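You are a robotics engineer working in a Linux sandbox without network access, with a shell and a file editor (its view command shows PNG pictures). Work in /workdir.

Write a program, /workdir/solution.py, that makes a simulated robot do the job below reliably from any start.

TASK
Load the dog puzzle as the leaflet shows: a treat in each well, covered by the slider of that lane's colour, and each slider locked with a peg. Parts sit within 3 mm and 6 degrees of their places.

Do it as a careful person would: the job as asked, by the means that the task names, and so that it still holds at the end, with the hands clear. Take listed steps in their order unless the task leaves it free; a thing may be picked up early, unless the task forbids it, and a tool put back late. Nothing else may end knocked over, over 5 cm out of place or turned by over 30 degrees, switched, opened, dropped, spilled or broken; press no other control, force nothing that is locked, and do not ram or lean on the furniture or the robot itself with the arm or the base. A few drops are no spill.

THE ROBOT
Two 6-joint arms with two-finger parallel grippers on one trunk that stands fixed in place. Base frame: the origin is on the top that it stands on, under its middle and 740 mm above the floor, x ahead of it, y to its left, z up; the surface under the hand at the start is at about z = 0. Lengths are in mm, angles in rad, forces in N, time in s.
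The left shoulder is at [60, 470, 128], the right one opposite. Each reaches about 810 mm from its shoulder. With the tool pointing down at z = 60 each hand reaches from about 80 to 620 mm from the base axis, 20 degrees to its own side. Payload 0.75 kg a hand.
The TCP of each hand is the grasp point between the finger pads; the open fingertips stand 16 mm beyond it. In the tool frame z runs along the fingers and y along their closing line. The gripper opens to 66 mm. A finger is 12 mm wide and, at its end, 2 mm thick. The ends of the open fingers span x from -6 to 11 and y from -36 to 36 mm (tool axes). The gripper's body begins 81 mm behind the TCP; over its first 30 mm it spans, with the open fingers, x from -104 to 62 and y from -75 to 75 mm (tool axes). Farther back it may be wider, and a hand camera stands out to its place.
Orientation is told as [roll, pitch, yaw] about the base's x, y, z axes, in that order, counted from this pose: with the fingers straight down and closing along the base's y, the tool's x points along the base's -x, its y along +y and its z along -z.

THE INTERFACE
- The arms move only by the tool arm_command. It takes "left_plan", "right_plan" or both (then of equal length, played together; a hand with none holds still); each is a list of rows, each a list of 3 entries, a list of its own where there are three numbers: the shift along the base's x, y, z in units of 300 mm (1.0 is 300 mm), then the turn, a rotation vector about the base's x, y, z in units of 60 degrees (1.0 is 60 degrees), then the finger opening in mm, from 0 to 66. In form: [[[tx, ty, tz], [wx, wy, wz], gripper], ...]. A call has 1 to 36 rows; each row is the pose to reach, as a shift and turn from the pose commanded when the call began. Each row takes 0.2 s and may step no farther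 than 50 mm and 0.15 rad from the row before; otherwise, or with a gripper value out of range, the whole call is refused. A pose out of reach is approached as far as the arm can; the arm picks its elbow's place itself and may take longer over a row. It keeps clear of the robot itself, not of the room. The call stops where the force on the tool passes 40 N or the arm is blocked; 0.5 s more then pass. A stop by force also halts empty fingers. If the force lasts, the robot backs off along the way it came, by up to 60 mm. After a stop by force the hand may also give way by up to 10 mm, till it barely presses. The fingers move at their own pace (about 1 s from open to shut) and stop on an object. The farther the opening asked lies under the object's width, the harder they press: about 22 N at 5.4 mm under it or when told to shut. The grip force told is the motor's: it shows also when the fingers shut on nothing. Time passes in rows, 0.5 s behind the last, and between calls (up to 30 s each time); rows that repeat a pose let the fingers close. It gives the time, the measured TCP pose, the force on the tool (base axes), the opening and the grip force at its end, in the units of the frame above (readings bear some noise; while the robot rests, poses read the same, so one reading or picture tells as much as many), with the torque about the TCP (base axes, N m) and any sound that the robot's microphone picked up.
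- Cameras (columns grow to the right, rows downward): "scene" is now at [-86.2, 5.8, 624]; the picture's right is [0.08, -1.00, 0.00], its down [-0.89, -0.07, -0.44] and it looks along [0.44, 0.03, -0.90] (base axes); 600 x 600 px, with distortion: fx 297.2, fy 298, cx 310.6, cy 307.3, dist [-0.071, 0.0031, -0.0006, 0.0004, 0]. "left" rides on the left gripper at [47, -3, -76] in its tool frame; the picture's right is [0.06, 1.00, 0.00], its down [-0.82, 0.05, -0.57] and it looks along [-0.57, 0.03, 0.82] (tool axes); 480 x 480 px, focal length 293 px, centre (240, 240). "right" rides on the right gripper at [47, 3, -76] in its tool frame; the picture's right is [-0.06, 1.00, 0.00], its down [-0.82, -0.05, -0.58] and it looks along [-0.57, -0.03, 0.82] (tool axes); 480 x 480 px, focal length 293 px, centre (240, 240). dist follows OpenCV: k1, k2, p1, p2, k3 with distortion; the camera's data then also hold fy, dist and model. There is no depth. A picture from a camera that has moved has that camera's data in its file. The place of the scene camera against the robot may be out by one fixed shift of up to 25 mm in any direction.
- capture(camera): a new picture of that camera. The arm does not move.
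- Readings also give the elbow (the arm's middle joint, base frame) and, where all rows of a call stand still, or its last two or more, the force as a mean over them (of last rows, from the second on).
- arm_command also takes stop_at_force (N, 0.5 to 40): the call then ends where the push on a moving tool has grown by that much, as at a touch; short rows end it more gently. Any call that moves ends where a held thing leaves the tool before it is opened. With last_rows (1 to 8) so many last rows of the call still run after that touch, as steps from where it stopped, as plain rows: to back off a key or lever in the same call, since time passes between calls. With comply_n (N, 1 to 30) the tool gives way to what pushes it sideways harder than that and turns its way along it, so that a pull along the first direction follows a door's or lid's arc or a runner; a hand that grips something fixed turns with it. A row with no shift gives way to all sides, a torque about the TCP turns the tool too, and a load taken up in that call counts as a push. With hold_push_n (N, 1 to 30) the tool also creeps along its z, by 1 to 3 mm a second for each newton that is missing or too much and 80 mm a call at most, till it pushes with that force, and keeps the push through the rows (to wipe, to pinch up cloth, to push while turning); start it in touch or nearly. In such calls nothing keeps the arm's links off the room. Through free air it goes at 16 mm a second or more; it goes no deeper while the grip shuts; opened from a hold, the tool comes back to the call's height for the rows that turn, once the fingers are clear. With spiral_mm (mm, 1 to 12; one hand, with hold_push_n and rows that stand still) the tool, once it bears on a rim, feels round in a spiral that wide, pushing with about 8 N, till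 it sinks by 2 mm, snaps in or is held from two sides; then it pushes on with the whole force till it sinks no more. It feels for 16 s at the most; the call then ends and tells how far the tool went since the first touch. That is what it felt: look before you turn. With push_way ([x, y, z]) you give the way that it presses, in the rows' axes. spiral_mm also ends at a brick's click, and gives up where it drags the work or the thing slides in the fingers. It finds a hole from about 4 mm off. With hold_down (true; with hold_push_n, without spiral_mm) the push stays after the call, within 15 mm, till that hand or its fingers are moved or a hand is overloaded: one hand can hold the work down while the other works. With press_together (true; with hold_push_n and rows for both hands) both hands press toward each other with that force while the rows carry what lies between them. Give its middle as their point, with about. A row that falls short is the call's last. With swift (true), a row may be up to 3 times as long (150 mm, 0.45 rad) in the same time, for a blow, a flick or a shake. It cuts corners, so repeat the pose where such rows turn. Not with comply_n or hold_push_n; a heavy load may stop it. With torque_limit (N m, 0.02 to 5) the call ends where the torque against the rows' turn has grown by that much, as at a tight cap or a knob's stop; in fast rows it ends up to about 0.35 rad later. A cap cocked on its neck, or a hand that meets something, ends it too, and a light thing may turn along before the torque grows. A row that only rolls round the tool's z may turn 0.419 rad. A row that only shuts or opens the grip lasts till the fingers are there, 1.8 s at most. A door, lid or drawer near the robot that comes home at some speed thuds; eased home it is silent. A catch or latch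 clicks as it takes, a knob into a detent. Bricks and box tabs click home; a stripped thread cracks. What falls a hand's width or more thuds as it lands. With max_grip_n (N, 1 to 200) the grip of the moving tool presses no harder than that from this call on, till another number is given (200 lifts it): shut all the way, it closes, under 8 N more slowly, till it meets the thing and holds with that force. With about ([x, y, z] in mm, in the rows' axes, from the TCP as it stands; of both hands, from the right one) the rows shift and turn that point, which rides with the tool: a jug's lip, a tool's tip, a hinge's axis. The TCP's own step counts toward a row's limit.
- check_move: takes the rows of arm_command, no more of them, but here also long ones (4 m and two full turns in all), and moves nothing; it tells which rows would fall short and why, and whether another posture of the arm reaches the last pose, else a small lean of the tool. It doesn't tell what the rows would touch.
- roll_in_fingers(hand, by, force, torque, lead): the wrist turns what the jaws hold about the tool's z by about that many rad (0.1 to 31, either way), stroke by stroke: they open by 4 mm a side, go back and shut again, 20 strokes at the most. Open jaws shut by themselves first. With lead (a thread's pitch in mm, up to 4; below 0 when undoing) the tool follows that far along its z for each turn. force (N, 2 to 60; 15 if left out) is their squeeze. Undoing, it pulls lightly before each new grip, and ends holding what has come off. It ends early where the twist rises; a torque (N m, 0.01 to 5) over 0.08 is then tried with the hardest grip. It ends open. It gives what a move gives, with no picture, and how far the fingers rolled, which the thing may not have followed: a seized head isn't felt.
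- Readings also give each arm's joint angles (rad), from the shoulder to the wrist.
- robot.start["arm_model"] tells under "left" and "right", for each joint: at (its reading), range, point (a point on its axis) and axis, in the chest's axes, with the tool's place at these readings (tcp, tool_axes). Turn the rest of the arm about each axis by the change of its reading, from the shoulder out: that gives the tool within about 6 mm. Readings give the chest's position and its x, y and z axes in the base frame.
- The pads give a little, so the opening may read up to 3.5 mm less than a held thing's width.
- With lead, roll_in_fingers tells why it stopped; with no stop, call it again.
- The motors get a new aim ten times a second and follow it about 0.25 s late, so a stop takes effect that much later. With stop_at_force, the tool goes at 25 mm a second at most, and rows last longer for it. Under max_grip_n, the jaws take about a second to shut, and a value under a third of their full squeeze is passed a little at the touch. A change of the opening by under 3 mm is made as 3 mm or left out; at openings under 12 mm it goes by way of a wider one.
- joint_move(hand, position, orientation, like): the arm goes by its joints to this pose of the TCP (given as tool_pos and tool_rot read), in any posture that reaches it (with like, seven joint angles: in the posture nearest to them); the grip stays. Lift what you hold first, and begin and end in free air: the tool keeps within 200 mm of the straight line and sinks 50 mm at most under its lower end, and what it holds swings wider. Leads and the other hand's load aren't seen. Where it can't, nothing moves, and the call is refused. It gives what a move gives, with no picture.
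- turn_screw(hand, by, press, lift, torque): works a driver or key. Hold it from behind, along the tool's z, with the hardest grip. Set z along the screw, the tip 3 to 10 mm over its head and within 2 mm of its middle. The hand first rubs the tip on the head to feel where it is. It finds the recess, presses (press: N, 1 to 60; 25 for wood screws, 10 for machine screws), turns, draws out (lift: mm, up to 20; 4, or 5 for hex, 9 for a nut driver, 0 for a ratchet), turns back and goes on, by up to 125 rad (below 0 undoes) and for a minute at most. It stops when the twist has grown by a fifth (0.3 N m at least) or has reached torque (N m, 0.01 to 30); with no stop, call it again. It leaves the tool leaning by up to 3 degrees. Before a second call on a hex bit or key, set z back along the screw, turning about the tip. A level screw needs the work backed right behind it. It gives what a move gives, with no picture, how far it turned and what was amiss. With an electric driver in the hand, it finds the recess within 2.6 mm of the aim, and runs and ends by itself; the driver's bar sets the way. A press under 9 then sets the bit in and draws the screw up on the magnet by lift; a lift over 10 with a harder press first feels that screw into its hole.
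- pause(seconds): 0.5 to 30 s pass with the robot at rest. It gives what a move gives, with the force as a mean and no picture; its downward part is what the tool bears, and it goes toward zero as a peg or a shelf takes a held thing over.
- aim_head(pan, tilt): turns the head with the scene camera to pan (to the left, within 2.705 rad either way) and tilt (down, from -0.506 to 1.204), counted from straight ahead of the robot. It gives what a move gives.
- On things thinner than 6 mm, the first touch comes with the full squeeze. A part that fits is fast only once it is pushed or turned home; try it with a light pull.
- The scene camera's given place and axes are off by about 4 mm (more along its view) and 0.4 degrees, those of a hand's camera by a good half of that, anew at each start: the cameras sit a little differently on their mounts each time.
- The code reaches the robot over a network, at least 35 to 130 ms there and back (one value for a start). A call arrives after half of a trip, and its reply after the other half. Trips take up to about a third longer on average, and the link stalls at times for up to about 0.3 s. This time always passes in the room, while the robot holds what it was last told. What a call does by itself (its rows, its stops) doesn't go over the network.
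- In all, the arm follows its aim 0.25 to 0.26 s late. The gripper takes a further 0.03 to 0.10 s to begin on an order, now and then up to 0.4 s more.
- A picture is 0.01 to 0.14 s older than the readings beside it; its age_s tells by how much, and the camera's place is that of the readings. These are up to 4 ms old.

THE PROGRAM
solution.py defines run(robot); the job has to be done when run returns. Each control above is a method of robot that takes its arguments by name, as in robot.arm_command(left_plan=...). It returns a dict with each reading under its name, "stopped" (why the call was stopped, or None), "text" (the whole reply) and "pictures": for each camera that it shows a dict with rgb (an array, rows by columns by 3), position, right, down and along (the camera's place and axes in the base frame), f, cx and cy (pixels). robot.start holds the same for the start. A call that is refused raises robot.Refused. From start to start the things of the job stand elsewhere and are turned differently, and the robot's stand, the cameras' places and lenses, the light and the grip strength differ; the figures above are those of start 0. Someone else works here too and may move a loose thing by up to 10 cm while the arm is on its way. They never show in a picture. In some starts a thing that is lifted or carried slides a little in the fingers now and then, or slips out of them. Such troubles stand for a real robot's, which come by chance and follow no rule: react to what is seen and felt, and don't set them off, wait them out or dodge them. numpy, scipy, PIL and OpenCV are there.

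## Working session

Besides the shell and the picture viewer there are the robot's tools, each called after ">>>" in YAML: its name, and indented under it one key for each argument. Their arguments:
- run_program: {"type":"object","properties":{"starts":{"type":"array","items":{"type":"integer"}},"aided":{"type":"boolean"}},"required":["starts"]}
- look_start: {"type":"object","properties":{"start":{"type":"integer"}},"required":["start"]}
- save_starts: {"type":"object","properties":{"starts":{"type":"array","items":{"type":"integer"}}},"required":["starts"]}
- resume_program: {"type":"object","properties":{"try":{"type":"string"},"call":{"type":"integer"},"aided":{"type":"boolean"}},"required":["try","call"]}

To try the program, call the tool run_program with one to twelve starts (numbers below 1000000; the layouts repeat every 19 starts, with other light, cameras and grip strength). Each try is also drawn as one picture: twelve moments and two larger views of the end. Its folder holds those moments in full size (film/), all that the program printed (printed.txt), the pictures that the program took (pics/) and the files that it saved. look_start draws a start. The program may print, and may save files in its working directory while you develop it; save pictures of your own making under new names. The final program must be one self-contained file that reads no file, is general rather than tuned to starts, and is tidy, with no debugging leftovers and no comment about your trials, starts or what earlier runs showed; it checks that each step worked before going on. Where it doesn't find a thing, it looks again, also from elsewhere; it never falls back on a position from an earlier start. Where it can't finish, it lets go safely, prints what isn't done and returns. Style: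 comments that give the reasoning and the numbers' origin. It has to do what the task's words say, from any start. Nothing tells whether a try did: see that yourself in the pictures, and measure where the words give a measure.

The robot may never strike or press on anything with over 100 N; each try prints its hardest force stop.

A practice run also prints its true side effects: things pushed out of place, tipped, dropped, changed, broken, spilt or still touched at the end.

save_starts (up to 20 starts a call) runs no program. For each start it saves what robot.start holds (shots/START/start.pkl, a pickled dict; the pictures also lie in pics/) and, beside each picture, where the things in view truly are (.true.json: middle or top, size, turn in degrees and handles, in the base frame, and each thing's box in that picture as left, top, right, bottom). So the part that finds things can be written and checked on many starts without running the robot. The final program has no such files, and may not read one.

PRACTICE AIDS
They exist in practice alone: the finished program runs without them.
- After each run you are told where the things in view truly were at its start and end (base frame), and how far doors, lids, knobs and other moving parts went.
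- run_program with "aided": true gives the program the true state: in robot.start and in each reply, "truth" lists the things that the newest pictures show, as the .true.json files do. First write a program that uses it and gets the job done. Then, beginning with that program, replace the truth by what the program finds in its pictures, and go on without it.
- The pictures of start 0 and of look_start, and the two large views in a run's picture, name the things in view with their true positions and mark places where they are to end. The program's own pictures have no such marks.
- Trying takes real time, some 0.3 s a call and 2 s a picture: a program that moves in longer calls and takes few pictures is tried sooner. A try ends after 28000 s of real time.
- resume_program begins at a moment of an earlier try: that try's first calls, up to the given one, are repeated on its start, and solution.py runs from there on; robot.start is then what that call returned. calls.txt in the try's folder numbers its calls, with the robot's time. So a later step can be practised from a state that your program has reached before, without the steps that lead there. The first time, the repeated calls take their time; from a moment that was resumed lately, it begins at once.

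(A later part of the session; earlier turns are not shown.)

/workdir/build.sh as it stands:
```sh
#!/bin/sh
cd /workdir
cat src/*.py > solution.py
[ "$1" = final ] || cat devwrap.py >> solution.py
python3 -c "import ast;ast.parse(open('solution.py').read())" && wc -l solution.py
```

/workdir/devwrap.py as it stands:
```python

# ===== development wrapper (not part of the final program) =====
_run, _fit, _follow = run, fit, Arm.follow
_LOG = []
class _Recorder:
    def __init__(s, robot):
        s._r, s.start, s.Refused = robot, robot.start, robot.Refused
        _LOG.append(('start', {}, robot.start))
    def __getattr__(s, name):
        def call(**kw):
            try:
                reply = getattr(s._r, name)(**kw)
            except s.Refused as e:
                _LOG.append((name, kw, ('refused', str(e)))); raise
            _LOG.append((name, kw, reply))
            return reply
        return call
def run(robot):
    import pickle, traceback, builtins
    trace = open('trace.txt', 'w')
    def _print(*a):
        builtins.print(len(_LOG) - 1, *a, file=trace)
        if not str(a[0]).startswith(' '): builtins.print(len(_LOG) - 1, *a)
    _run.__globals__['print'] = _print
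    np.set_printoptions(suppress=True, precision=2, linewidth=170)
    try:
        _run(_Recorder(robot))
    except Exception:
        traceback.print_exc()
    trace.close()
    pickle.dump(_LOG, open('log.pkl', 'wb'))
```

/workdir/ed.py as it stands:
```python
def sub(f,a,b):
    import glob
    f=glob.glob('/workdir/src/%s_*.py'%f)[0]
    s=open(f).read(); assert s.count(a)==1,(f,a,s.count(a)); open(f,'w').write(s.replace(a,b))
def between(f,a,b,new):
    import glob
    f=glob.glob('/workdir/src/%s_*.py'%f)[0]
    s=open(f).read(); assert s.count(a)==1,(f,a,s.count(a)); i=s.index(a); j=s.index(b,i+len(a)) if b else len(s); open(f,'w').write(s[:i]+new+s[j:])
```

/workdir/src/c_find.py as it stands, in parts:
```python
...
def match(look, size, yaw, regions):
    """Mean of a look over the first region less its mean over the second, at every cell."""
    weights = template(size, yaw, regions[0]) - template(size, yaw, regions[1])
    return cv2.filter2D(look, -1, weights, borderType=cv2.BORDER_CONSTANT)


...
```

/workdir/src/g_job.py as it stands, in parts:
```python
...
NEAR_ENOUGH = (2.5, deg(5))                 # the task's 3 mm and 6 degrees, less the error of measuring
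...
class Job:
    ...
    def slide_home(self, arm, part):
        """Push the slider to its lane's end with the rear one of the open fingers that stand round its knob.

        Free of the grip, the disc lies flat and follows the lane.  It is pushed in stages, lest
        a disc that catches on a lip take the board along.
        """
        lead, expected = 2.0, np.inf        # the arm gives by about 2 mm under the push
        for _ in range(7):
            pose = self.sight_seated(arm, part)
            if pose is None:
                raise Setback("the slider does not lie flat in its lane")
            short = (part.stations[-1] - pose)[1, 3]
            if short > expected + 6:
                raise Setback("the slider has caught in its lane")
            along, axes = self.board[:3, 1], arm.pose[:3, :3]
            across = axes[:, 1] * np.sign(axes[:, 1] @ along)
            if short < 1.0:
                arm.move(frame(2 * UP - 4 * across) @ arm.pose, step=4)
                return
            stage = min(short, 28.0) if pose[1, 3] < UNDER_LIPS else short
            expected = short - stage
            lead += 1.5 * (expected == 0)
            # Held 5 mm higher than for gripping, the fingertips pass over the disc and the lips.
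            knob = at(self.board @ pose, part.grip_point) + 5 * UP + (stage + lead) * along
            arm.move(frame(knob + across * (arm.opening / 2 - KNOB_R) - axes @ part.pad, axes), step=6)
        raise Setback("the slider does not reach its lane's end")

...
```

View /workdir/v/m.png

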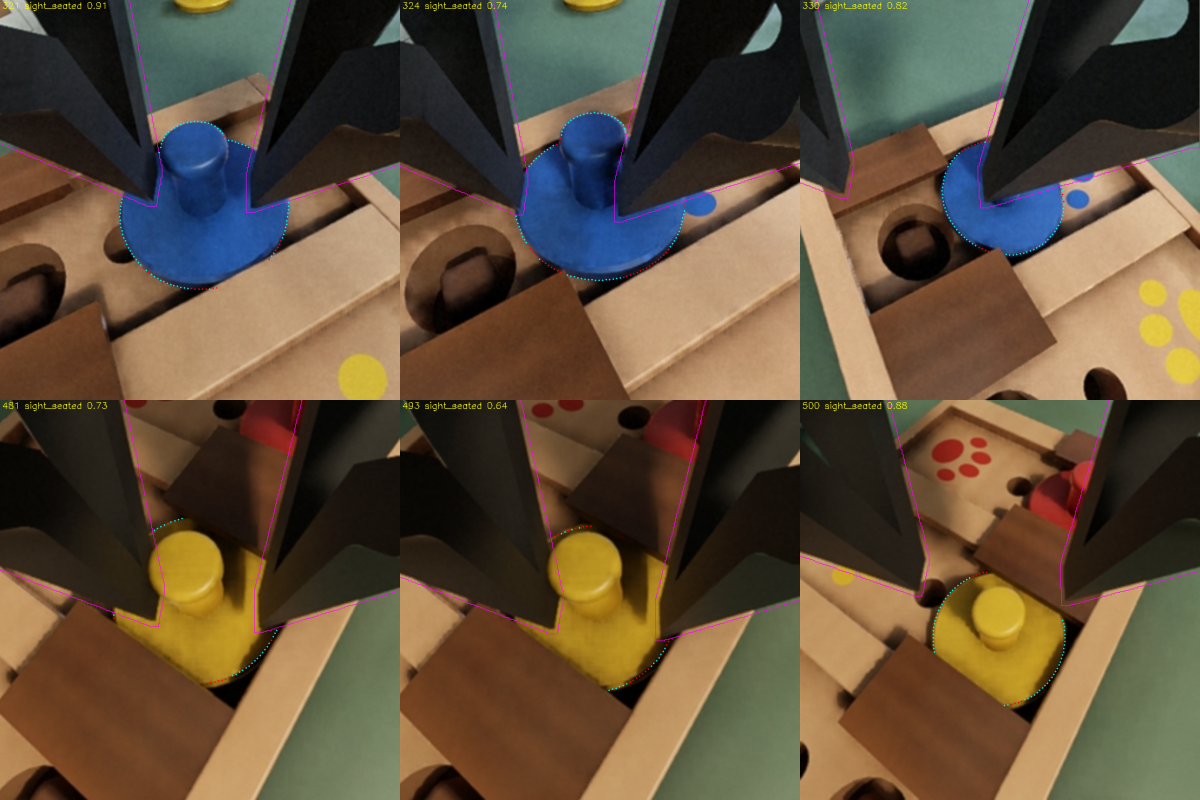

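```bash
cd /workdir && cat > x1.py <<'E'
from ed import *
sub('g','''            if short < 1.0:
''','''            if short < min(lead / 2, NEAR_ENOUGH[0]):       # what firm pushes leave is an error of measuring
''')
E
python3 x1.py; python3 - <<'E'
import re,glob,numpy as np
n=0; big=[]
for f in sorted(glob.glob('/workdir/runs/01[2-9]*/trace.txt')):
    for l in open(f):
        m=re.match(r'(\d+)\s+held (\w+) ([\d.]+) (?:([\d.]+) )?\[(.*?)\] \[(.*?)\]',l)
        if m:
            n+=1; d=np.array(m[5].split(),float); a=np.array(m[6].split(),float)
            if float(m[3])>0.6 and (np.linalg.norm(d)>1.3 or np.linalg.norm(a)>2.8): big.append((f.split('/')[3],m[1],m[2],m[3],m[4],d.round(1).tolist(),a.round(1).tolist()))
print(n,len(big))
for b in big: print(*b)
E
grep -l -i "left the tool\|slip" /workdir/runs/*/printed.txt | head; cat /workdir/runs/01[2-9]*/printed.txt | grep -v -i "inject\|FAULT\|loaded" | sed 's/^[0-9]* //; s/for the [a-z]* lane//' | sort | uniq -c | sort -rn | head -20
```

```text
1268 119
012_start10 147 slider 0.93 0.95 [2.0, -0.1, -0.1] [-0.2, -0.9, 0.0]
012_start10 181 slider 0.93 0.93 [1.8, 0.2, -0.4] [0.4, -0.7, 0.0]
012_start10 184 slider 0.94 0.93 [2.0, 0.2, -0.5] [0.5, -0.8, 0.0]
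012_start15 143 slider 0.98 0.94 [-1.5, 0.2, -0.8] [0.7, 1.1, 0.0]
012_start15 150 slider 1.00 0.95 [-1.5, -0.4, -0.8] [-0.6, 1.0, -0.0]
012_start15 221 slider 0.91 0.93 [-0.6, -0.4, -1.3] [-0.3, 1.4, -0.0]
012_start15 330 peg 0.91 1.00 [1.1, -0.1, -1.1] [-0.0, -0.4, 0.0]
012_start18 161 slider 0.88 0.91 [2.0, 0.0, -1.7] [-0.1, -2.6, -0.0]
012_start18 165 slider 0.95 0.96 [1.5, 0.1, -1.3] [0.0, -1.1, -0.0]
012_start18 169 slider 0.99 0.99 [1.6, 0.2, -1.5] [0.0, -1.2, -0.0]
012_start18 200 slider 0.65 0.53 [0.5, 0.3, 1.5] [-0.4, -1.7, 0.0]
012_start18 233 slider 0.61 0.54 [-0.4, 0.9, 2.0] [0.8, -1.0, 0.0]
012_start18 235 slider 0.70 0.69 [1.3, 0.6, 1.6] [0.2, -3.1, 0.0]
012_start2 83 treat 0.70 0.75 [1.2, 0.1, 0.6] [-0.0, -0.4, -0.0]
012_start2 147 slider 0.74 0.76 [1.4, -0.5, -0.5] [-0.9, -1.0, 0.0]
012_start2 161 slider 0.75 0.77 [1.7, -0.5, -0.5] [-0.7, -1.7, 0.0]
012_start2 173 slider 0.83 0.85 [1.4, -0.3, -0.4] [-0.2, -1.2, 0.0]
012_start2 249 slider 0.98 0.98 [1.4, -0.3, -0.7] [-0.5, -1.3, 0.0]
012_start22 172 slider 1.00 1.00 [1.4, 0.0, -0.4] [0.0, -2.3, 0.0]
012_start22 209 slider 0.66 1.00 [1.2, 0.0, -0.7] [0.0, 1.1, 0.0]
012_start22 235 slider 0.94 0.93 [1.4, -0.4, -1.1] [-0.7, -0.1, 0.0]
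012_start22 240 slider 0.99 0.99 [1.8, -0.3, -1.1] [-0.4, -0.6, 0.0]
012_start22 242 slider 1.00 1.00 [1.9, -0.2, -1.2] [-0.4, -0.7, 0.0]
012_start23 138 slider 0.99 0.99 [1.3, -0.0, -0.7] [0.2, 0.7, -0.0]
012_start23 142 slider 0.94 0.90 [0.9, -0.5, -1.0] [-0.8, 1.5, -0.0]
012_start23 151 slider 0.87 0.88 [1.2, -0.6, -1.0] [-0.8, 0.8, -0.0]
012_start23 252 slider 0.96 0.94 [1.9, -0.0, -2.8] [-0.3, -1.1, 0.0]
012_start23 291 slider 0.92 0.94 [-1.3, 0.3, -0.9] [1.0, 0.6, -0.0]
012_start23 296 slider 0.84 0.84 [-1.3, 0.6, -0.8] [1.3, 1.0, -0.0]
012_start25 206 slider 0.85 0.87 [-1.4, -0.1, -0.4] [-0.2, 1.0, -0.0]
012_start25 242 slider 0.68 0.67 [-0.1, -1.2, 1.1] [-1.5, -1.3, -0.0]
012_start27 214 slider 0.90 0.90 [-1.7, 0.2, -0.6] [0.6, 1.0, -0.0]
012_start27 246 slider 1.00 1.00 [-0.3, -0.3, -2.1] [-1.0, 2.5, -0.0]
012_start27 250 slider 0.66 0.55 [1.2, -0.5, -1.4] [-1.2, -1.2, -0.0]
012_start27 254 slider 0.76 0.79 [1.3, 0.1, -1.6] [0.1, -0.8, -0.0]
012_start9 156 slider 0.80 0.81 [0.4, -0.1, -0.5] [0.1, 3.9, 0.0]
012_start9 158 slider 0.92 0.92 [0.5, -0.1, -0.6] [0.1, 3.9, -0.0]
012_start9 305 slider 0.77 0.77 [0.4, -0.2, -0.8] [0.3, 3.1, -0.0]
012_start9 307 slider 0.90 0.90 [0.4, -0.0, -0.8] [0.6, 3.3, 0.0]
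012_start9 321 slider 0.87 0.87 [0.5, -0.1, -1.2] [0.4, 4.5, -0.0]
012_start9 327 slider 0.86 0.85 [0.4, -0.1, -1.2] [0.4, 5.0, -0.0]
012_start9 341 slider 0.92 0.92 [0.4, -0.1, -1.4] [0.2, 5.6, -0.0]
012_start9 344 slider 0.86 0.90 [0.4, -0.1, -1.4] [0.2, 5.6, -0.0]
012_start9 352 slider 0.90 0.91 [0.2, -0.0, -1.3] [0.4, 6.4, 0.0]
012_start9 355 slider 0.88 0.89 [0.4, -0.0, -1.4] [0.5, 6.2, -0.0]
012_start9 363 slider 0.95 0.93 [0.3, -0.0, -1.5] [0.5, 7.1, -0.0]
012_start9 366 slider 0.87 0.89 [0.2, -0.1, -1.4] [0.4, 7.3, 0.0]
013_start1001 157 slider 1.00 1.00 [1.0, 0.3, -1.0] [0.8, -1.7, -0.0]
013_start1001 161 slider 0.92 0.92 [0.8, 0.1, -1.2] [0.2, -1.3, -0.0]
013_start1001 201 slider 1.00 1.00 [1.8, 0.0, -0.7] [0.2, -2.1, -0.0]
013_start1001 205 slider 0.92 0.91 [1.2, -0.2, -0.6] [-0.3, -0.6, -0.0]
013_start1001 264 slider 0.84 0.84 [-1.3, 0.1, 1.2] [-1.0, 1.0, 0.0]
013_start10010 222 slider 0.99 0.99 [1.3, 0.1, -0.5] [0.1, -1.3, -0.0]
013_start10010 255 slider 0.89 0.89 [-1.3, 0.1, -0.2] [-0.5, 0.5, 0.0]
013_start10010 308 slider 0.91 0.90 [-1.4, -0.4, -0.3] [-1.3, 1.1, -0.0]
013_start10010 311 slider 0.84 0.80 [-1.4, -0.3, -0.1] [-1.0, 0.8, -0.0]
013_start10010 320 slider 0.90 0.90 [-1.3, -0.3, -0.4] [-1.1, 1.0, -0.0]
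013_start10010 347 slider 0.85 0.86 [-1.8, -0.8, -0.4] [-2.4, 1.6, -0.0]
013_start10010 352 slider 0.88 0.91 [-1.4, -0.0, -0.6] [-0.3, 0.8, 0.0]
013_start10010 366 slider 0.86 0.86 [-1.8, -0.6, -0.4] [-1.7, 1.6, -0.0]
013_start10010 368 slider 0.84 0.84 [-1.4, 0.1, -0.8] [-0.1, 0.8, 0.0]
013_start10010 376 slider 0.87 0.87 [-1.6, -0.2, -0.5] [-0.8, 1.2, -0.0]
013_start10010 378 slider 0.81 0.82 [-1.2, -0.3, -0.7] [-0.9, 0.3, 0.0]
013_start10010 390 slider 0.89 0.90 [-1.4, -0.2, -0.5] [-0.7, 1.0, -0.0]
013_start10010 407 slider 0.87 0.89 [-1.4, -0.2, -0.5] [-0.8, 0.9, -0.0]
013_start10010 410 slider 0.78 0.77 [-1.2, -0.4, -0.5] [-1.1, 0.4, 0.0]
013_start10010 418 slider 0.92 0.92 [-1.4, -0.7, -0.5] [-2.0, 1.1, -0.0]
013_start10010 429 slider 0.92 0.96 [-1.0, -0.3, -0.8] [-1.0, 0.4, -0.0]
013_start10010 438 slider 0.89 0.86 [-1.2, -0.6, -0.7] [-1.5, 0.8, 0.0]
013_start10010 451 slider 0.90 0.90 [-1.2, -0.5, -0.6] [-1.5, 0.6, -0.0]
013_start11011 170 slider 0.96 0.96 [1.5, 0.1, -0.7] [0.1, -1.6, 0.0]
013_start11011 174 slider 0.97 0.97 [1.5, -0.2, -0.8] [-0.4, -1.9, 0.0]
013_start11011 206 slider 0.92 0.92 [1.4, 0.2, -0.6] [0.3, -1.6, 0.0]
013_start11011 210 slider 0.98 0.98 [1.2, 0.1, -0.4] [0.2, -0.8, 0.0]
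013_start11011 212 slider 0.88 0.88 [1.3, 0.2, -0.5] [0.3, -0.8, 0.0]
013_start12012 150 slider 1.00 1.00 [1.6, -0.5, 0.1] [-0.9, -0.8, 0.0]
013_start12012 153 slider 1.00 1.00 [1.7, -0.1, -0.0] [-0.1, -0.8, -0.0]
013_start12012 183 slider 1.00 1.00 [1.9, 0.0, -0.2] [0.2, -1.4, -0.0]
013_start12012 208 slider 0.98 0.98 [0.8, -0.5, -1.4] [-1.0, -1.5, 0.0]
013_start12012 213 slider 0.66 0.70 [0.2, -0.4, -1.5] [-1.1, 0.5, 0.0]
013_start12012 216 slider 0.76 0.66 [0.5, 0.2, -1.4] [0.4, 0.0, 0.0]
013_start12012 275 slider 0.77 0.76 [-0.0, 0.8, -1.2] [1.4, 1.9, 0.0]
013_start12012 305 peg 0.98 0.98 [0.8, -0.1, -1.2] [-0.1, -0.7, 0.0]
013_start12012 307 peg 0.98 0.98 [0.8, -0.1, -1.1] [-0.2, -0.6, 0.0]
013_start2002 144 slider 0.99 1.00 [1.8, 0.6, -0.4] [1.2, 0.8, -0.0]
013_start2002 203 slider 0.73 0.68 [-0.2, -0.5, 1.5] [-1.8, 2.4, 0.0]
013_start2002 263 slider 0.71 0.69 [-0.5, 0.2, 1.9] [-1.0, 1.7, -0.0]
013_start3003 145 slider 0.85 0.86 [1.3, 0.4, -1.0] [0.9, -1.3, -0.0]
013_start3003 173 slider 0.67 0.61 [-0.4, 0.5, 1.8] [0.2, 0.0, -0.0]
013_start3003 210 slider 0.81 0.75 [-0.4, 0.1, 1.3] [-0.9, 0.5, 0.0]
013_start4004 231 slider 0.80 0.80 [-1.5, -0.0, -0.8] [-0.1, 3.2, -0.0]
013_start4004 288 slider 1.00 1.00 [-0.9, 0.2, -1.5] [0.2, 1.5, 0.0]
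013_start5005 120 treat 1.00 1.00 [0.0, 0.1, 1.6] [-0.0, -1.2, -0.0]
013_start5005 165 slider 0.81 0.85 [1.3, 0.0, -0.6] [0.6, -1.1, -0.0]
013_start5005 252 slider 0.98 0.98 [1.3, 0.0, -0.3] [-0.0, -2.1, -0.0]
013_start5005 256 slider 0.68 0.76 [1.3, -0.3, -0.2] [-0.8, -2.5, 0.0]
013_start5005 296 peg 1.00 1.00 [1.4, 0.0, -0.6] [-0.1, 1.1, -0.0]
013_start5005 298 peg 0.94 1.00 [1.3, -0.0, -0.6] [-0.2, 1.3, 0.0]
013_start6006 280 peg 1.00 1.00 [1.1, 0.2, 0.2] [-1.0, 3.2, 0.0]
013_start6006 285 peg 0.88 0.88 [1.4, 0.3, -0.1] [-0.7, 2.9, 0.0]
013_start6006 288 peg 0.93 0.95 [1.3, 0.1, -0.0] [-0.9, 3.2, 0.0]
013_start7007 147 slider 0.95 0.96 [-0.2, 0.1, -1.4] [0.3, -1.1, 0.0]
013_start7007 216 slider 0.99 0.99 [-1.2, -0.4, -1.1] [-0.7, 1.9, 0.0]
013_start8008 155 slider 0.89 0.89 [-0.4, -0.2, -1.4] [-0.0, 5.7, 0.0]
013_start8008 158 slider 0.92 0.93 [-0.5, -0.1, -1.3] [0.3, 6.2, -0.0]
013_start8008 236 slider 1.00 1.00 [0.7, -0.0, -1.2] [-0.1, -2.3, -0.0]
013_start9009 223 slider 0.96 0.96 [-0.3, 0.2, -1.5] [0.4, 0.3, 0.0]
013_start9009 228 slider 1.00 1.00 [-0.1, 0.2, -1.5] [-0.1, -0.2, 0.0]
013_start9009 231 slider 1.00 1.00 [0.2, -0.1, -1.7] [-0.4, -0.5, 0.0]
018_start0 431 slider 0.66 1.00 [-2.0, 1.6, 7.2] [-3.2, 1.4, 0.0]
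018_start0 431 slider 0.71 4.00 [-3.2, 1.7, 8.7] [-3.3, 4.3, 0.0]
018_start0 435 slider 0.61 1.00 [-1.9, 2.1, 6.4] [-2.3, 1.0, 0.0]
018_start0 435 slider 0.68 4.00 [-3.5, 1.6, 8.4] [-3.7, 5.1, 0.0]
018_start0 444 slider 0.81 0.30 [1.2, 0.3, 5.1] [0.3, -1.0, -0.0]
018_start0 535 slider 0.75 0.30 [0.4, -0.1, -2.1] [0.6, 0.2, -0.0]
018_start0 2357 peg 0.93 1.00 [-1.1, -0.2, -0.6] [1.0, -4.5, 0.0]
018_start4 344 slider 0.96 0.30 [0.4, -0.9, 1.4] [0.4, -0.5, -0.0]
019_start0 347 slider 0.76 0.30 [-0.1, 0.1, -2.0] [0.3, 0.0, -0.0]
019_start7 380 slider 0.97 0.30 [1.6, -0.0, -0.2] [-0.2, -0.3, -0.0]
/workdir/runs/018_start0/printed.txt
/workdir/runs/018_start1/printed.txt
/workdir/runs/018_start4/printed.txt
/workdir/runs/018_start5/printed.txt
/workdir/runs/018_start7/printed.txt
/workdir/runs/018_start8/printed.txt
/workdir/runs/019_start0/printed.txt
/workdir/runs/019_start13/printed.txt
/workdir/runs/019_start2/printed.txt
/workdir/runs/019_start4/printed.txt
     13 SETBACK peg in the red lane the peg is no longer there
     11 SETBACK peg in the blue lane the peg is no longer there
     10 treat : the left arm was stopped: it fell short
      7 peg : the peg would not go in
      5 slider : the left arm was stopped: it fell short
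      5 peg : the right arm was stopped: it fell short
      5 SETBACK slider in the yellow lane the slider would not go in
      4 SETBACK peg in the yellow lane the peg is no longer there
      3 treat : the fingers closed to 0.0 mm on the treat
      2 SETBACK slider in the yellow lane the slider is no longer there
      1 treat : the treat is not in its place
      1 treat : the fingers closed to 12.5 mm on the treat
      1 slider : the slider is no longer there
      1 slider : the slider has caught in its lane
      1 slider : the slider does not reach its lane's end
      1 right relax 1 move [1.04 0.72 0.67] still [0.39 0.19 0.3 ] pause [0.27 0.32 0.28] | 2nd [0.57 0.72 0.38] still [0.34 0.44 0.16] pause [0.2  0.25 0.18] lag [ 2.63  6.12  0.01 -4.69 -2.63  6.57]
      1 right relax 1 move [0.87 0.77 1.11] still [0.41 0.53 0.35] pause [0.21 0.21 0.24] | 2nd [0.37 0.45 0.41] still [0.3  0.28 0.13] pause [0.05 0.09 0.23] lag [ 1.6   5.03  2.86 -2.53 -1.69  1.49]
      1 right relax 0 move [1.21 0.9  0.94] still [0.13 0.21 0.44] pause [0.18 0.28 0.39] | 2nd [0.36 0.72 0.53] still [0.21 0.23 0.5 ] pause [0.23 0.28 0.39] lag [ 0.52  3.3   3.33 -1.94 -2.54  1.83]
      1 right relax 0 move [0.5  0.66 0.68] still [0.22 0.24 0.16] pause [0.13 0.21 0.12] | 2nd [0.89 0.78 0.7 ] still [0.2  0.11 0.13] pause [0.14 0.17 0.18] lag [ 2.54  5.9  -0.14 -3.75 -1.07  3.1 ]
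      1 pause [-5.65 -2.88 -0.89] [-5.75 -2.48 -0.99] [-5.75 -2.38 -0.89] [-5.95 -1.98 -0.79] [-5.95 -1.88 -0.69] [-5.65 -1.68 -0.59]
```

```bash
cd /workdir && ./build.sh && cat > endchk.py <<'E'
"""endchk.py PREFIX: messages and own final checks"""
import re,glob,sys,numpy as np
for f in sorted(sum((glob.glob('runs/%s*/trace.txt'%p) for p in sys.argv[1:]),[])):
    last={}
    for l in open(f):
        m=re.match(r'(\d+)\s+check (\w+) in the (\w+) lane share ([\d.]+) \[(.*?)\] \[(.*?)\]',l)
        if m:
            d=np.array(m[5].split(),float); a=np.array(m[6].split(),float)
            last[m[2],m[3]]='%.1f/%.0f(%s)'%(np.linalg.norm(d),abs((a[2]+45)%90-45),m[4][1:])
    print(f.split('/')[1],' | '.join(' '.join(last.get((k,c),'--') for c in ('red','yellow','blue')) for k in ('treat','slider','peg')))
E
```

```text
1529 solution.py
```

>>> run_program:
  starts: [20001,20002,20003,20004,20005,20006,20007,20008,20009,20010,20011,20012]

```text
start 20001: the program ran to its end; ended at 577 s after 511 calls; force stops 0; side effects: none; picture: runs/020_start20001/film.png
truly, at the start (base frame, mm): dog puzzle board middle [235.0, 94.0, 24.0], turned -4.0 degrees; liver treat middle [259.0, 412.0, 13.0], turned -90.0 degrees; red slider middle [517.0, -272.0, 17.0], turned 73.0 degrees; bone peg middle [400.0, 392.0, 41.0], turned -4.0 degrees; liver treat middle [274.0, 354.0, 13.0], turned -70.0 degrees; yellow slider middle [348.0, -53.0, 17.0], turned -100.0 degrees; bone peg middle [396.0, 327.0, 41.0], turned -4.0 degrees; liver treat middle [289.0, 296.0, 13.0], turned -50.0 degrees; blue slider middle [226.0, -102.0, 17.0], turned 142.0 degrees; bone peg middle [392.0, 263.0, 41.0], turned -4.0 degrees; leaflet middle [564.0, 102.0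, 133.0], turned -84.0 degrees; treat dish middle [274.0, 354.0, 5.0], turned -75.0 degrees; peg block middle [396.0, 327.0, 11.0], turned -94.0 degrees
truly, at the end (base frame, mm): dog puzzle board middle [235.0, 94.0, 24.0], turned -4.0 degrees; red slider middle [161.0, 138.0, 51.0], turned 133.0 degrees; bone peg middle [157.0, 99.0, 48.0], turned -4.0 degrees; yellow slider middle [239.0, 132.0, 51.0], turned -85.0 degrees; bone peg middle [235.0, 94.0, 48.0], turned -4.0 degrees; blue slider middle [316.0, 126.0, 51.0], turned 141.0 degrees; bone peg middle [312.0, 88.0, 48.0], turned -4.0 degrees; treat dish middle [274.0, 354.0, 5.0], turned -75.0 degrees; peg block middle [397.0, 327.0, 11.0], turned -94.0 degrees; potted coleus middle [650.0, -469.0, 136.0], turned -90.0 degrees
511 The puzzle is loaded.

start 20002: the program ran to its end; ended at 677 s after 588 calls; force stops 0; side effects: none; picture: runs/020_start20002/film.png
truly, at the start (base frame, mm): dog puzzle board middle [273.0, 52.0, 24.0], turned -12.0 degrees; liver treat middle [217.0, 407.0, 13.0], turned -83.0 degrees; red slider middle [269.0, -330.0, 17.0], turned -124.0 degrees; bone peg middle [445.0, 421.0, 41.0], turned -25.0 degrees; liver treat middle [239.0, 351.0, 13.0], turned -63.0 degrees; yellow slider middle [408.0, -197.0, 17.0], turned -129.0 degrees; bone peg middle [417.0, 362.0, 41.0], turned -25.0 degrees; liver treat middle [261.0, 295.0, 13.0], turned -43.0 degrees; blue slider middle [190.0, -157.0, 17.0], turned -59.0 degrees; bone peg middle [390.0, 303.0, 41.0], turned -25.0 degrees; peg block middle [417.0, 362.0, 11.0], turned -115.0 degrees; treat dish middle [239.0, 351.0, 5.0], turned -68.0 degrees; leaflet middle [600.0, 118.0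, 133.0], turned -92.0 degrees
truly, at the end (base frame, mm): dog puzzle board middle [273.0, 53.0, 24.0], turned -12.0 degrees; red slider middle [205.0, 106.0, 51.0], turned -62.0 degrees; bone peg middle [196.0, 69.0, 48.0], turned -12.0 degrees; yellow slider middle [281.0, 90.0, 51.0], turned -85.0 degrees; bone peg middle [272.0, 53.0, 48.0], turned -12.0 degrees; blue slider middle [358.0, 74.0, 51.0], turned -23.0 degrees; bone peg middle [349.0, 36.0, 48.0], turned -12.0 degrees; treat dish middle [239.0, 351.0, 5.0], turned -68.0 degrees; peg block middle [418.0, 362.0, 11.0], turned -115.0 degrees; potted coleus middle [650.0, -469.0, 136.0], turned -90.0 degrees
250 slider for the blue lane: the slider has caught in its lane
588 The puzzle is loaded.

start 20003: the program ran to its end; ended at 609 s after 519 calls; force stops 0; side effects: none; picture: runs/020_start20003/film.png
truly, at the start (base frame, mm): dog puzzle board middle [235.0, -17.0, 24.0], turned -134.0 degrees; liver treat middle [81.0, 313.0, 13.0], turned -76.0 degrees; red slider middle [370.0, -440.0, 17.0], turned 139.0 degrees; bone peg middle [375.0, 366.0, 41.0], turned -20.0 degrees; liver treat middle [110.0, 260.0, 13.0], turned -56.0 degrees; yellow slider middle [457.0, -194.0, 17.0], turned -175.0 degrees; bone peg middle [353.0, 305.0, 41.0], turned -20.0 degrees; liver treat middle [139.0, 208.0, 13.0], turned -36.0 degrees; blue slider middle [263.0, -253.0, 17.0], turned -20.0 degrees; bone peg middle [330.0, 244.0, 41.0], turned -20.0 degrees; leaflet middle [562.0, 81.0, 133.0], turned -84.0 degrees; peg block middle [353.0, 305.0, 11.0], turned -110.0 degrees; potted coleus middle [600.0, -519.0, 136.0], turned -90.0 degrees; treat dish middle [110.0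, 260.0, 5.0], turned -61.0 degrees
truly, at the end (base frame, mm): dog puzzle board middle [235.0, -17.0, 24.0], turned -134.0 degrees; red slider middle [317.0, 13.0, 51.0], turned -109.0 degrees; bone peg middle [235.0, -17.0, 48.0], turned -134.0 degrees; yellow slider middle [263.0, -42.0, 51.0], turned -104.0 degrees; bone peg middle [289.0, 39.0, 48.0], turned -134.0 degrees; blue slider middle [208.0, -98.0, 51.0], turned 57.0 degrees; bone peg middle [180.0, -73.0, 48.0], turned -134.0 degrees; peg block middle [352.0, 305.0, 11.0], turned -110.0 degrees; potted coleus middle [600.0, -519.0, 136.0], turned -90.0 degrees; treat dish middle [110.0, 260.0, 5.0], turned -61.0 degrees
519 The puzzle is loaded.

start 20004: the program ran to its end; ended at 527 s after 449 calls; force stops 0; side effects: none; picture: runs/020_start20004/film.png
truly, at the start (base frame, mm): dog puzzle board middle [264.0, -1.0, 24.0], turned 149.0 degrees; liver treat middle [179.0, 338.0, 13.0], turned -88.0 degrees; red slider middle [405.0, -342.0, 17.0], turned -145.0 degrees; bone peg middle [394.0, 416.0, 41.0], turned -35.0 degrees; liver treat middle [196.0, 280.0, 13.0], turned -68.0 degrees; yellow slider middle [468.0, -153.0, 17.0], turned 170.0 degrees; bone peg middle [356.0, 362.0, 41.0], turned -35.0 degrees; liver treat middle [214.0, 223.0, 13.0], turned -48.0 degrees; blue slider middle [315.0, -237.0, 17.0], turned -113.0 degrees; bone peg middle [319.0, 309.0, 41.0], turned -35.0 degrees; treat dish middle [196.0, 280.0, 5.0], turned -73.0 degrees; peg block middle [356.0, 362.0, 11.0], turned -125.0 degrees; leaflet middle [594.0, 125.0, 133.0], turned -98.0 degrees
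truly, at the end (base frame, mm): dog puzzle board middle [263.0, -1.0, 24.0], turned 149.0 degrees; red slider middle [311.0, -75.0, 51.0], turned -124.0 degrees; bone peg middle [197.0, 39.0, 48.0], turned -31.0 degrees; yellow slider middle [243.0, -33.0, 51.0], turned -152.0 degrees; bone peg middle [264.0, -1.0, 48.0], turned -30.0 degrees; blue slider middle [176.0, 7.0, 51.0], turned -83.0 degrees; bone peg middle [330.0, -42.0, 48.0], turned -31.0 degrees; peg block middle [357.0, 363.0, 11.0], turned -125.0 degrees; treat dish middle [196.0, 280.0, 5.0], turned -73.0 degrees; potted coleus middle [650.0, -469.0, 136.0], turned -90.0 degrees
449 The puzzle is loaded.

start 20005: the program ran to its end; ended at 519 s after 459 calls; force stops 0; side effects: none; picture: runs/020_start20005/film.png
truly, at the start (base frame, mm): dog puzzle board middle [223.0, 23.0, 24.0], turned 173.0 degrees; liver treat middle [223.0, 306.0, 13.0], turned -92.0 degrees; red slider middle [291.0, -323.0, 17.0], turned 157.0 degrees; bone peg middle [360.0, 353.0, 41.0], turned -3.0 degrees; liver treat middle [236.0, 247.0, 13.0], turned -72.0 degrees; yellow slider middle [225.0, -185.0, 17.0], turned -71.0 degrees; bone peg middle [357.0, 288.0, 41.0], turned -3.0 degrees; liver treat middle [250.0, 188.0, 13.0], turned -52.0 degrees; blue slider middle [126.0, -313.0, 17.0], turned -4.0 degrees; bone peg middle [353.0, 223.0, 41.0], turned -3.0 degrees; treat dish middle [236.0, 247.0, 5.0], turned -77.0 degrees; leaflet middle [549.0, 79.0, 133.0], turned -84.0 degrees; peg block middle [357.0, 288.0, 11.0], turned -93.0 degrees
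truly, at the end (base frame, mm): dog puzzle board middle [223.0, 23.0, 24.0], turned 173.0 degrees; red slider middle [297.0, -25.0, 51.0], turned -177.0 degrees; bone peg middle [300.0, 13.0, 48.0], turned -7.0 degrees; yellow slider middle [219.0, -15.0, 51.0], turned -67.0 degrees; bone peg middle [145.0, 32.0, 48.0], turned -7.0 degrees; blue slider middle [142.0, -6.0, 51.0], turned 0.0 degrees; bone peg middle [223.0, 22.0, 48.0], turned -7.0 degrees; peg block middle [357.0, 288.0, 11.0], turned -93.0 degrees; treat dish middle [236.0, 247.0, 5.0], turned -77.0 degrees; potted coleus middle [600.0, -519.0, 136.0], turned -90.0 degrees
459 The puzzle is loaded.

start 20006: the program ran to its end; ended at 566 s after 495 calls; force stops 0; side effects: none; picture: runs/020_start20006/film.png
truly, at the start (base frame, mm): dog puzzle board middle [236.0, 32.0, 24.0], turned -1.0 degrees; liver treat middle [249.0, 357.0, 13.0], turned -92.0 degrees; red slider middle [357.0, -312.0, 17.0], turned -98.0 degrees; bone peg middle [469.0, 424.0, 41.0], turned -3.0 degrees; liver treat middle [262.0, 299.0, 13.0], turned -72.0 degrees; yellow slider middle [312.0, -159.0, 17.0], turned 109.0 degrees; bone peg middle [466.0, 360.0, 41.0], turned -3.0 degrees; liver treat middle [276.0, 241.0, 13.0], turned -52.0 degrees; blue slider middle [167.0, -265.0, 17.0], turned -113.0 degrees; bone peg middle [462.0, 295.0, 41.0], turned -3.0 degrees; treat dish middle [262.0, 299.0, 5.0], turned -77.0 degrees; leaflet middle [583.0, 27.0, 133.0], turned -85.0 degrees; peg block middle [466.0, 360.0, 11.0], turned -93.0 degrees
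truly, at the end (base frame, mm): dog puzzle board middle [314.0, -7.0, 24.0], turned -1.0 degrees; red slider middle [235.0, 33.0, 51.0], turned -62.0 degrees; bone peg middle [236.0, -6.0, 48.0], turned -1.0 degrees; yellow slider middle [313.0, 31.0, 51.0], turned 134.0 degrees; bone peg middle [392.0, -8.0, 48.0], turned 0.0 degrees; blue slider middle [393.0, 30.0, 51.0], turned -67.0 degrees; bone peg middle [314.0, -7.0, 48.0], turned 179.0 degrees; treat dish middle [262.0, 299.0, 5.0], turned -77.0 degrees; peg block middle [465.0, 357.0, 11.0], turned -93.0 degrees; potted coleus middle [650.0, -469.0, 136.0], turned -90.0 degrees
20 calibration: the board is not where it was
404 peg for the yellow lane: the peg is no longer there
495 The puzzle is loaded.

start 20007: the program ran to its end; ended at 542 s after 476 calls; force stops 0; side effects: none; picture: runs/020_start20007/film.png
truly, at the start (base frame, mm): dog puzzle board middle [226.0, -19.0, 24.0], turned 166.0 degrees; liver treat middle [59.0, 287.0, 13.0], turned -76.0 degrees; red slider middle [337.0, -312.0, 17.0], turned -132.0 degrees; bone peg middle [278.0, 326.0, 41.0], turned -14.0 degrees; liver treat middle [88.0, 235.0, 13.0], turned -56.0 degrees; yellow slider middle [378.0, -218.0, 17.0], turned 100.0 degrees; bone peg middle [263.0, 263.0, 41.0], turned -14.0 degrees; liver treat middle [117.0, 182.0, 13.0], turned -36.0 degrees; blue slider middle [191.0, -258.0, 17.0], turned -20.0 degrees; bone peg middle [248.0, 200.0, 41.0], turned -14.0 degrees; leaflet middle [541.0, -6.0, 133.0], turned -90.0 degrees; peg block middle [263.0, 263.0, 11.0], turned -104.0 degrees; treat dish middle [88.0, 235.0, 5.0], turned -61.0 degrees
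truly, at the end (base frame, mm): dog puzzle board middle [226.0, -19.0, 24.0], turned 166.0 degrees; red slider middle [294.0, -75.0, 51.0], turned -111.0 degrees; bone peg middle [150.0, 0.0, 48.0], turned -14.0 degrees; yellow slider middle [218.0, -56.0, 51.0], turned 141.0 degrees; bone peg middle [226.0, -19.0, 48.0], turned -14.0 degrees; blue slider middle [142.0, -37.0, 51.0], turned -18.0 degrees; bone peg middle [301.0, -38.0, 48.0], turned -14.0 degrees; peg block middle [263.0, 264.0, 11.0], turned -104.0 degrees; potted coleus middle [550.0, -569.0, 136.0], turned -90.0 degrees; treat dish middle [88.0, 235.0, 5.0], turned -61.0 degrees
476 The puzzle is loaded.

start 20008: the program ran to its end; ended at 531 s after 459 calls; force stops 0; side effects: none; picture: runs/020_start20008/film.png
truly, at the start (base frame, mm): dog puzzle board middle [225.0, -24.0, 24.0], turned -2.0 degrees; liver treat middle [150.0, 236.0, 13.0], turned -76.0 degrees; red slider middle [348.0, -407.0, 17.0], turned -78.0 degrees; bone peg middle [353.0, 244.0, 41.0], turned -14.0 degrees; liver treat middle [178.0, 183.0, 13.0], turned -56.0 degrees; yellow slider middle [310.0, -179.0, 17.0], turned -23.0 degrees; bone peg middle [337.0, 180.0, 41.0], turned -14.0 degrees; liver treat middle [207.0, 131.0, 13.0], turned -36.0 degrees; blue slider middle [306.0, -300.0, 17.0], turned 60.0 degrees; bone peg middle [322.0, 117.0, 41.0], turned -14.0 degrees; peg block middle [337.0, 180.0, 11.0], turned -104.0 degrees; leaflet middle [594.0, -10.0, 133.0], turned -97.0 degrees; treat dish middle [178.0, 183.0, 5.0], turned -61.0 degrees; potted coleus middle [650.0, -569.0, 136.0], turned -90.0 degrees
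truly, at the end (base frame, mm): dog puzzle board middle [225.0, -24.0, 24.0], turned -2.0 degrees; red slider middle [147.0, 17.0, 51.0], turned -29.0 degrees; bone peg middle [302.0, -27.0, 48.0], turned -2.0 degrees; yellow slider middle [225.0, 14.0, 51.0], turned -10.0 degrees; bone peg middle [225.0, -24.0, 48.0], turned -2.0 degrees; blue slider middle [303.0, 11.0, 51.0], turned 98.0 degrees; bone peg middle [147.0, -22.0, 48.0], turned -2.0 degrees; peg block middle [338.0, 180.0, 11.0], turned -104.0 degrees; treat dish middle [178.0, 183.0, 5.0], turned -61.0 degrees; potted coleus middle [650.0, -569.0, 136.0], turned -90.0 degrees
459 The puzzle is loaded.

start 20009: the program ran to its end; ended at 553 s after 478 calls; force stops 0; side effects: none; picture: runs/020_start20009/film.png
truly, at the start (base frame, mm): dog puzzle board middle [330.0, 101.0, 24.0], turned 77.0 degrees; liver treat middle [241.0, 477.0, 13.0], turned -99.0 degrees; red slider middle [315.0, -308.0, 17.0], turned 40.0 degrees; bone peg middle [371.0, 440.0, 41.0], turned 5.0 degrees; liver treat middle [247.0, 417.0, 13.0], turned -79.0 degrees; yellow slider middle [344.0, -186.0, 17.0], turned 49.0 degrees; bone peg middle [377.0, 375.0, 41.0], turned 5.0 degrees; liver treat middle [253.0, 358.0, 13.0], turned -59.0 degrees; blue slider middle [171.0, -75.0, 17.0], turned -84.0 degrees; bone peg middle [383.0, 310.0, 41.0], turned 5.0 degrees; peg block middle [377.0, 375.0, 11.0], turned -85.0 degrees; treat dish middle [247.0, 417.0, 5.0], turned -84.0 degrees; leaflet middle [582.0, 209.0, 133.0], turned -86.0 degrees
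truly, at the end (base frame, mm): dog puzzle board middle [330.0, 101.0, 24.0], turned 77.0 degrees; red slider middle [275.0, 34.0, 51.0], turned 54.0 degrees; bone peg middle [312.0, 24.0, 48.0], turned -103.0 degrees; yellow slider middle [293.0, 109.0, 51.0], turned 150.0 degrees; bone peg middle [348.0, 176.0, 48.0], turned -103.0 degrees; blue slider middle [310.0, 184.0, 51.0], turned -39.0 degrees; bone peg middle [330.0, 101.0, 48.0], turned -103.0 degrees; treat dish middle [247.0, 417.0, 5.0], turned -84.0 degrees; peg block middle [377.0, 375.0, 11.0], turned -85.0 degrees; potted coleus middle [650.0, -419.0, 136.0], turned -90.0 degrees; leaflet middle [582.0, 209.0, 133.0], turned -86.0 degrees
478 The puzzle is loaded.

start 20010: the program ran to its end; ended at 585 s after 505 calls; force stops 0; side effects: none; picture: runs/020_start20010/film.png
truly, at the start (base frame, mm): dog puzzle board middle [271.0, 53.0, 24.0], turned 32.0 degrees; liver treat middle [270.0, 385.0, 13.0], turned -132.0 degrees; red slider middle [594.0, -257.0, 17.0], turned 128.0 degrees; bone peg middle [368.0, 379.0, 41.0], turned 2.0 degrees; liver treat middle [243.0, 332.0, 13.0], turned -112.0 degrees; yellow slider middle [482.0, -159.0, 17.0], turned 102.0 degrees; bone peg middle [370.0, 314.0, 41.0], turned 2.0 degrees; liver treat middle [216.0, 278.0, 13.0], turned -92.0 degrees; blue slider middle [238.0, -215.0, 17.0], turned -41.0 degrees; bone peg middle [372.0, 249.0, 41.0], turned 2.0 degrees; peg block middle [370.0, 314.0, 11.0], turned -88.0 degrees; treat dish middle [243.0, 332.0, 5.0], turned -117.0 degrees; leaflet middle [610.0, 131.0, 133.0], turned -88.0 degrees
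truly, at the end (base frame, mm): dog puzzle board middle [271.0, 53.0, 24.0], turned 32.0 degrees; red slider middle [183.0, 44.0, 51.0], turned -139.0 degrees; bone peg middle [204.0, 12.0, 48.0], turned -148.0 degrees; yellow slider middle [252.0, 86.0, 51.0], turned -103.0 degrees; bone peg middle [271.0, 53.0, 48.0], turned -148.0 degrees; blue slider middle [319.0, 127.0, 51.0], turned 41.0 degrees; bone peg middle [338.0, 94.0, 48.0], turned 31.0 degrees; treat dish middle [243.0, 332.0, 5.0], turned -117.0 degrees; peg block middle [370.0, 313.0, 11.0], turned -88.0 degrees; potted coleus middle [650.0, -469.0, 136.0], turned -90.0 degrees
226 slider for the yellow lane: the slider is no longer there
505 The puzzle is loaded.

start 20011: the program ran to its end; ended at 606 s after 500 calls; force stops 0; side effects: none; picture: runs/020_start20011/film.png
truly, at the start (base frame, mm): dog puzzle board middle [241.0, 104.0, 24.0], turned -140.0 degrees; liver treat middle [276.0, 464.0, 13.0], turned -100.0 degrees; red slider middle [438.0, -288.0, 17.0], turned -54.0 degrees; bone peg middle [425.0, 461.0, 41.0], turned 11.0 degrees; liver treat middle [281.0, 404.0, 13.0], turned -80.0 degrees; yellow slider middle [406.0, -93.0, 17.0], turned -19.0 degrees; bone peg middle [437.0, 397.0, 41.0], turned 11.0 degrees; liver treat middle [286.0, 344.0, 13.0], turned -60.0 degrees; blue slider middle [231.0, -128.0, 17.0], turned 109.0 degrees; bone peg middle [450.0, 333.0, 41.0], turned 11.0 degrees; treat dish middle [281.0, 404.0, 5.0], turned -85.0 degrees; leaflet middle [610.0, 50.0, 133.0], turned -94.0 degrees; peg block middle [437.0, 397.0, 11.0], turned -79.0 degrees
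truly, at the end (base frame, mm): dog puzzle board middle [241.0, 104.0, 24.0], turned -140.0 degrees; red slider middle [326.0, 125.0, 51.0], turned 19.0 degrees; bone peg middle [181.0, 54.0, 48.0], turned -140.0 degrees; yellow slider middle [265.0, 75.0, 51.0], turned 49.0 degrees; bone peg middle [301.0, 154.0, 48.0], turned -141.0 degrees; blue slider middle [205.0, 25.0, 51.0], turned 85.0 degrees; bone peg middle [241.0, 104.0, 48.0], turned -140.0 degrees; treat dish middle [281.0, 404.0, 5.0], turned -85.0 degrees; peg block middle [436.0, 398.0, 11.0], turned -79.0 degrees; potted coleus middle [650.0, -419.0, 136.0], turned -90.0 degrees
500 The puzzle is loaded.

start 20012: the program ran to its end; ended at 533 s after 453 calls; force stops 0; side effects: none; picture: runs/020_start20012/film.png
truly, at the start (base frame, mm): dog puzzle board middle [235.0, 27.0, 24.0], turned -38.0 degrees; liver treat middle [245.0, 363.0, 13.0], turned -135.0 degrees; red slider middle [379.0, -360.0, 17.0], turned -166.0 degrees; bone peg middle [352.0, 345.0, 41.0], turned 9.0 degrees; liver treat middle [216.0, 310.0, 13.0], turned -115.0 degrees; yellow slider middle [325.0, -214.0, 17.0], turned -116.0 degrees; bone peg middle [362.0, 281.0, 41.0], turned 9.0 degrees; liver treat middle [186.0, 258.0, 13.0], turned -95.0 degrees; blue slider middle [210.0, -211.0, 17.0], turned 159.0 degrees; bone peg middle [372.0, 217.0, 41.0], turned 9.0 degrees; peg block middle [362.0, 281.0, 11.0], turned -81.0 degrees; treat dish middle [216.0, 310.0, 5.0], turned -120.0 degrees; leaflet middle [561.0, 73.0, 133.0], turned -99.0 degrees
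truly, at the end (base frame, mm): dog puzzle board middle [235.0, 27.0, 24.0], turned -38.0 degrees; red slider middle [197.0, 105.0, 51.0], turned -73.0 degrees; bone peg middle [296.0, -22.0, 48.0], turned -39.0 degrees; yellow slider middle [260.0, 56.0, 51.0], turned -86.0 degrees; bone peg middle [235.0, 26.0, 48.0], turned -39.0 degrees; blue slider middle [321.0, 7.0, 51.0], turned 164.0 degrees; bone peg middle [174.0, 75.0, 48.0], turned -38.0 degrees; treat dish middle [216.0, 310.0, 5.0], turned -120.0 degrees; peg block middle [361.0, 281.0, 11.0], turned -81.0 degrees; potted coleus middle [600.0, -469.0, 136.0], turned -90.0 degrees
174 slider for the blue lane: the slider is no longer there
453 The puzzle is loaded.
```

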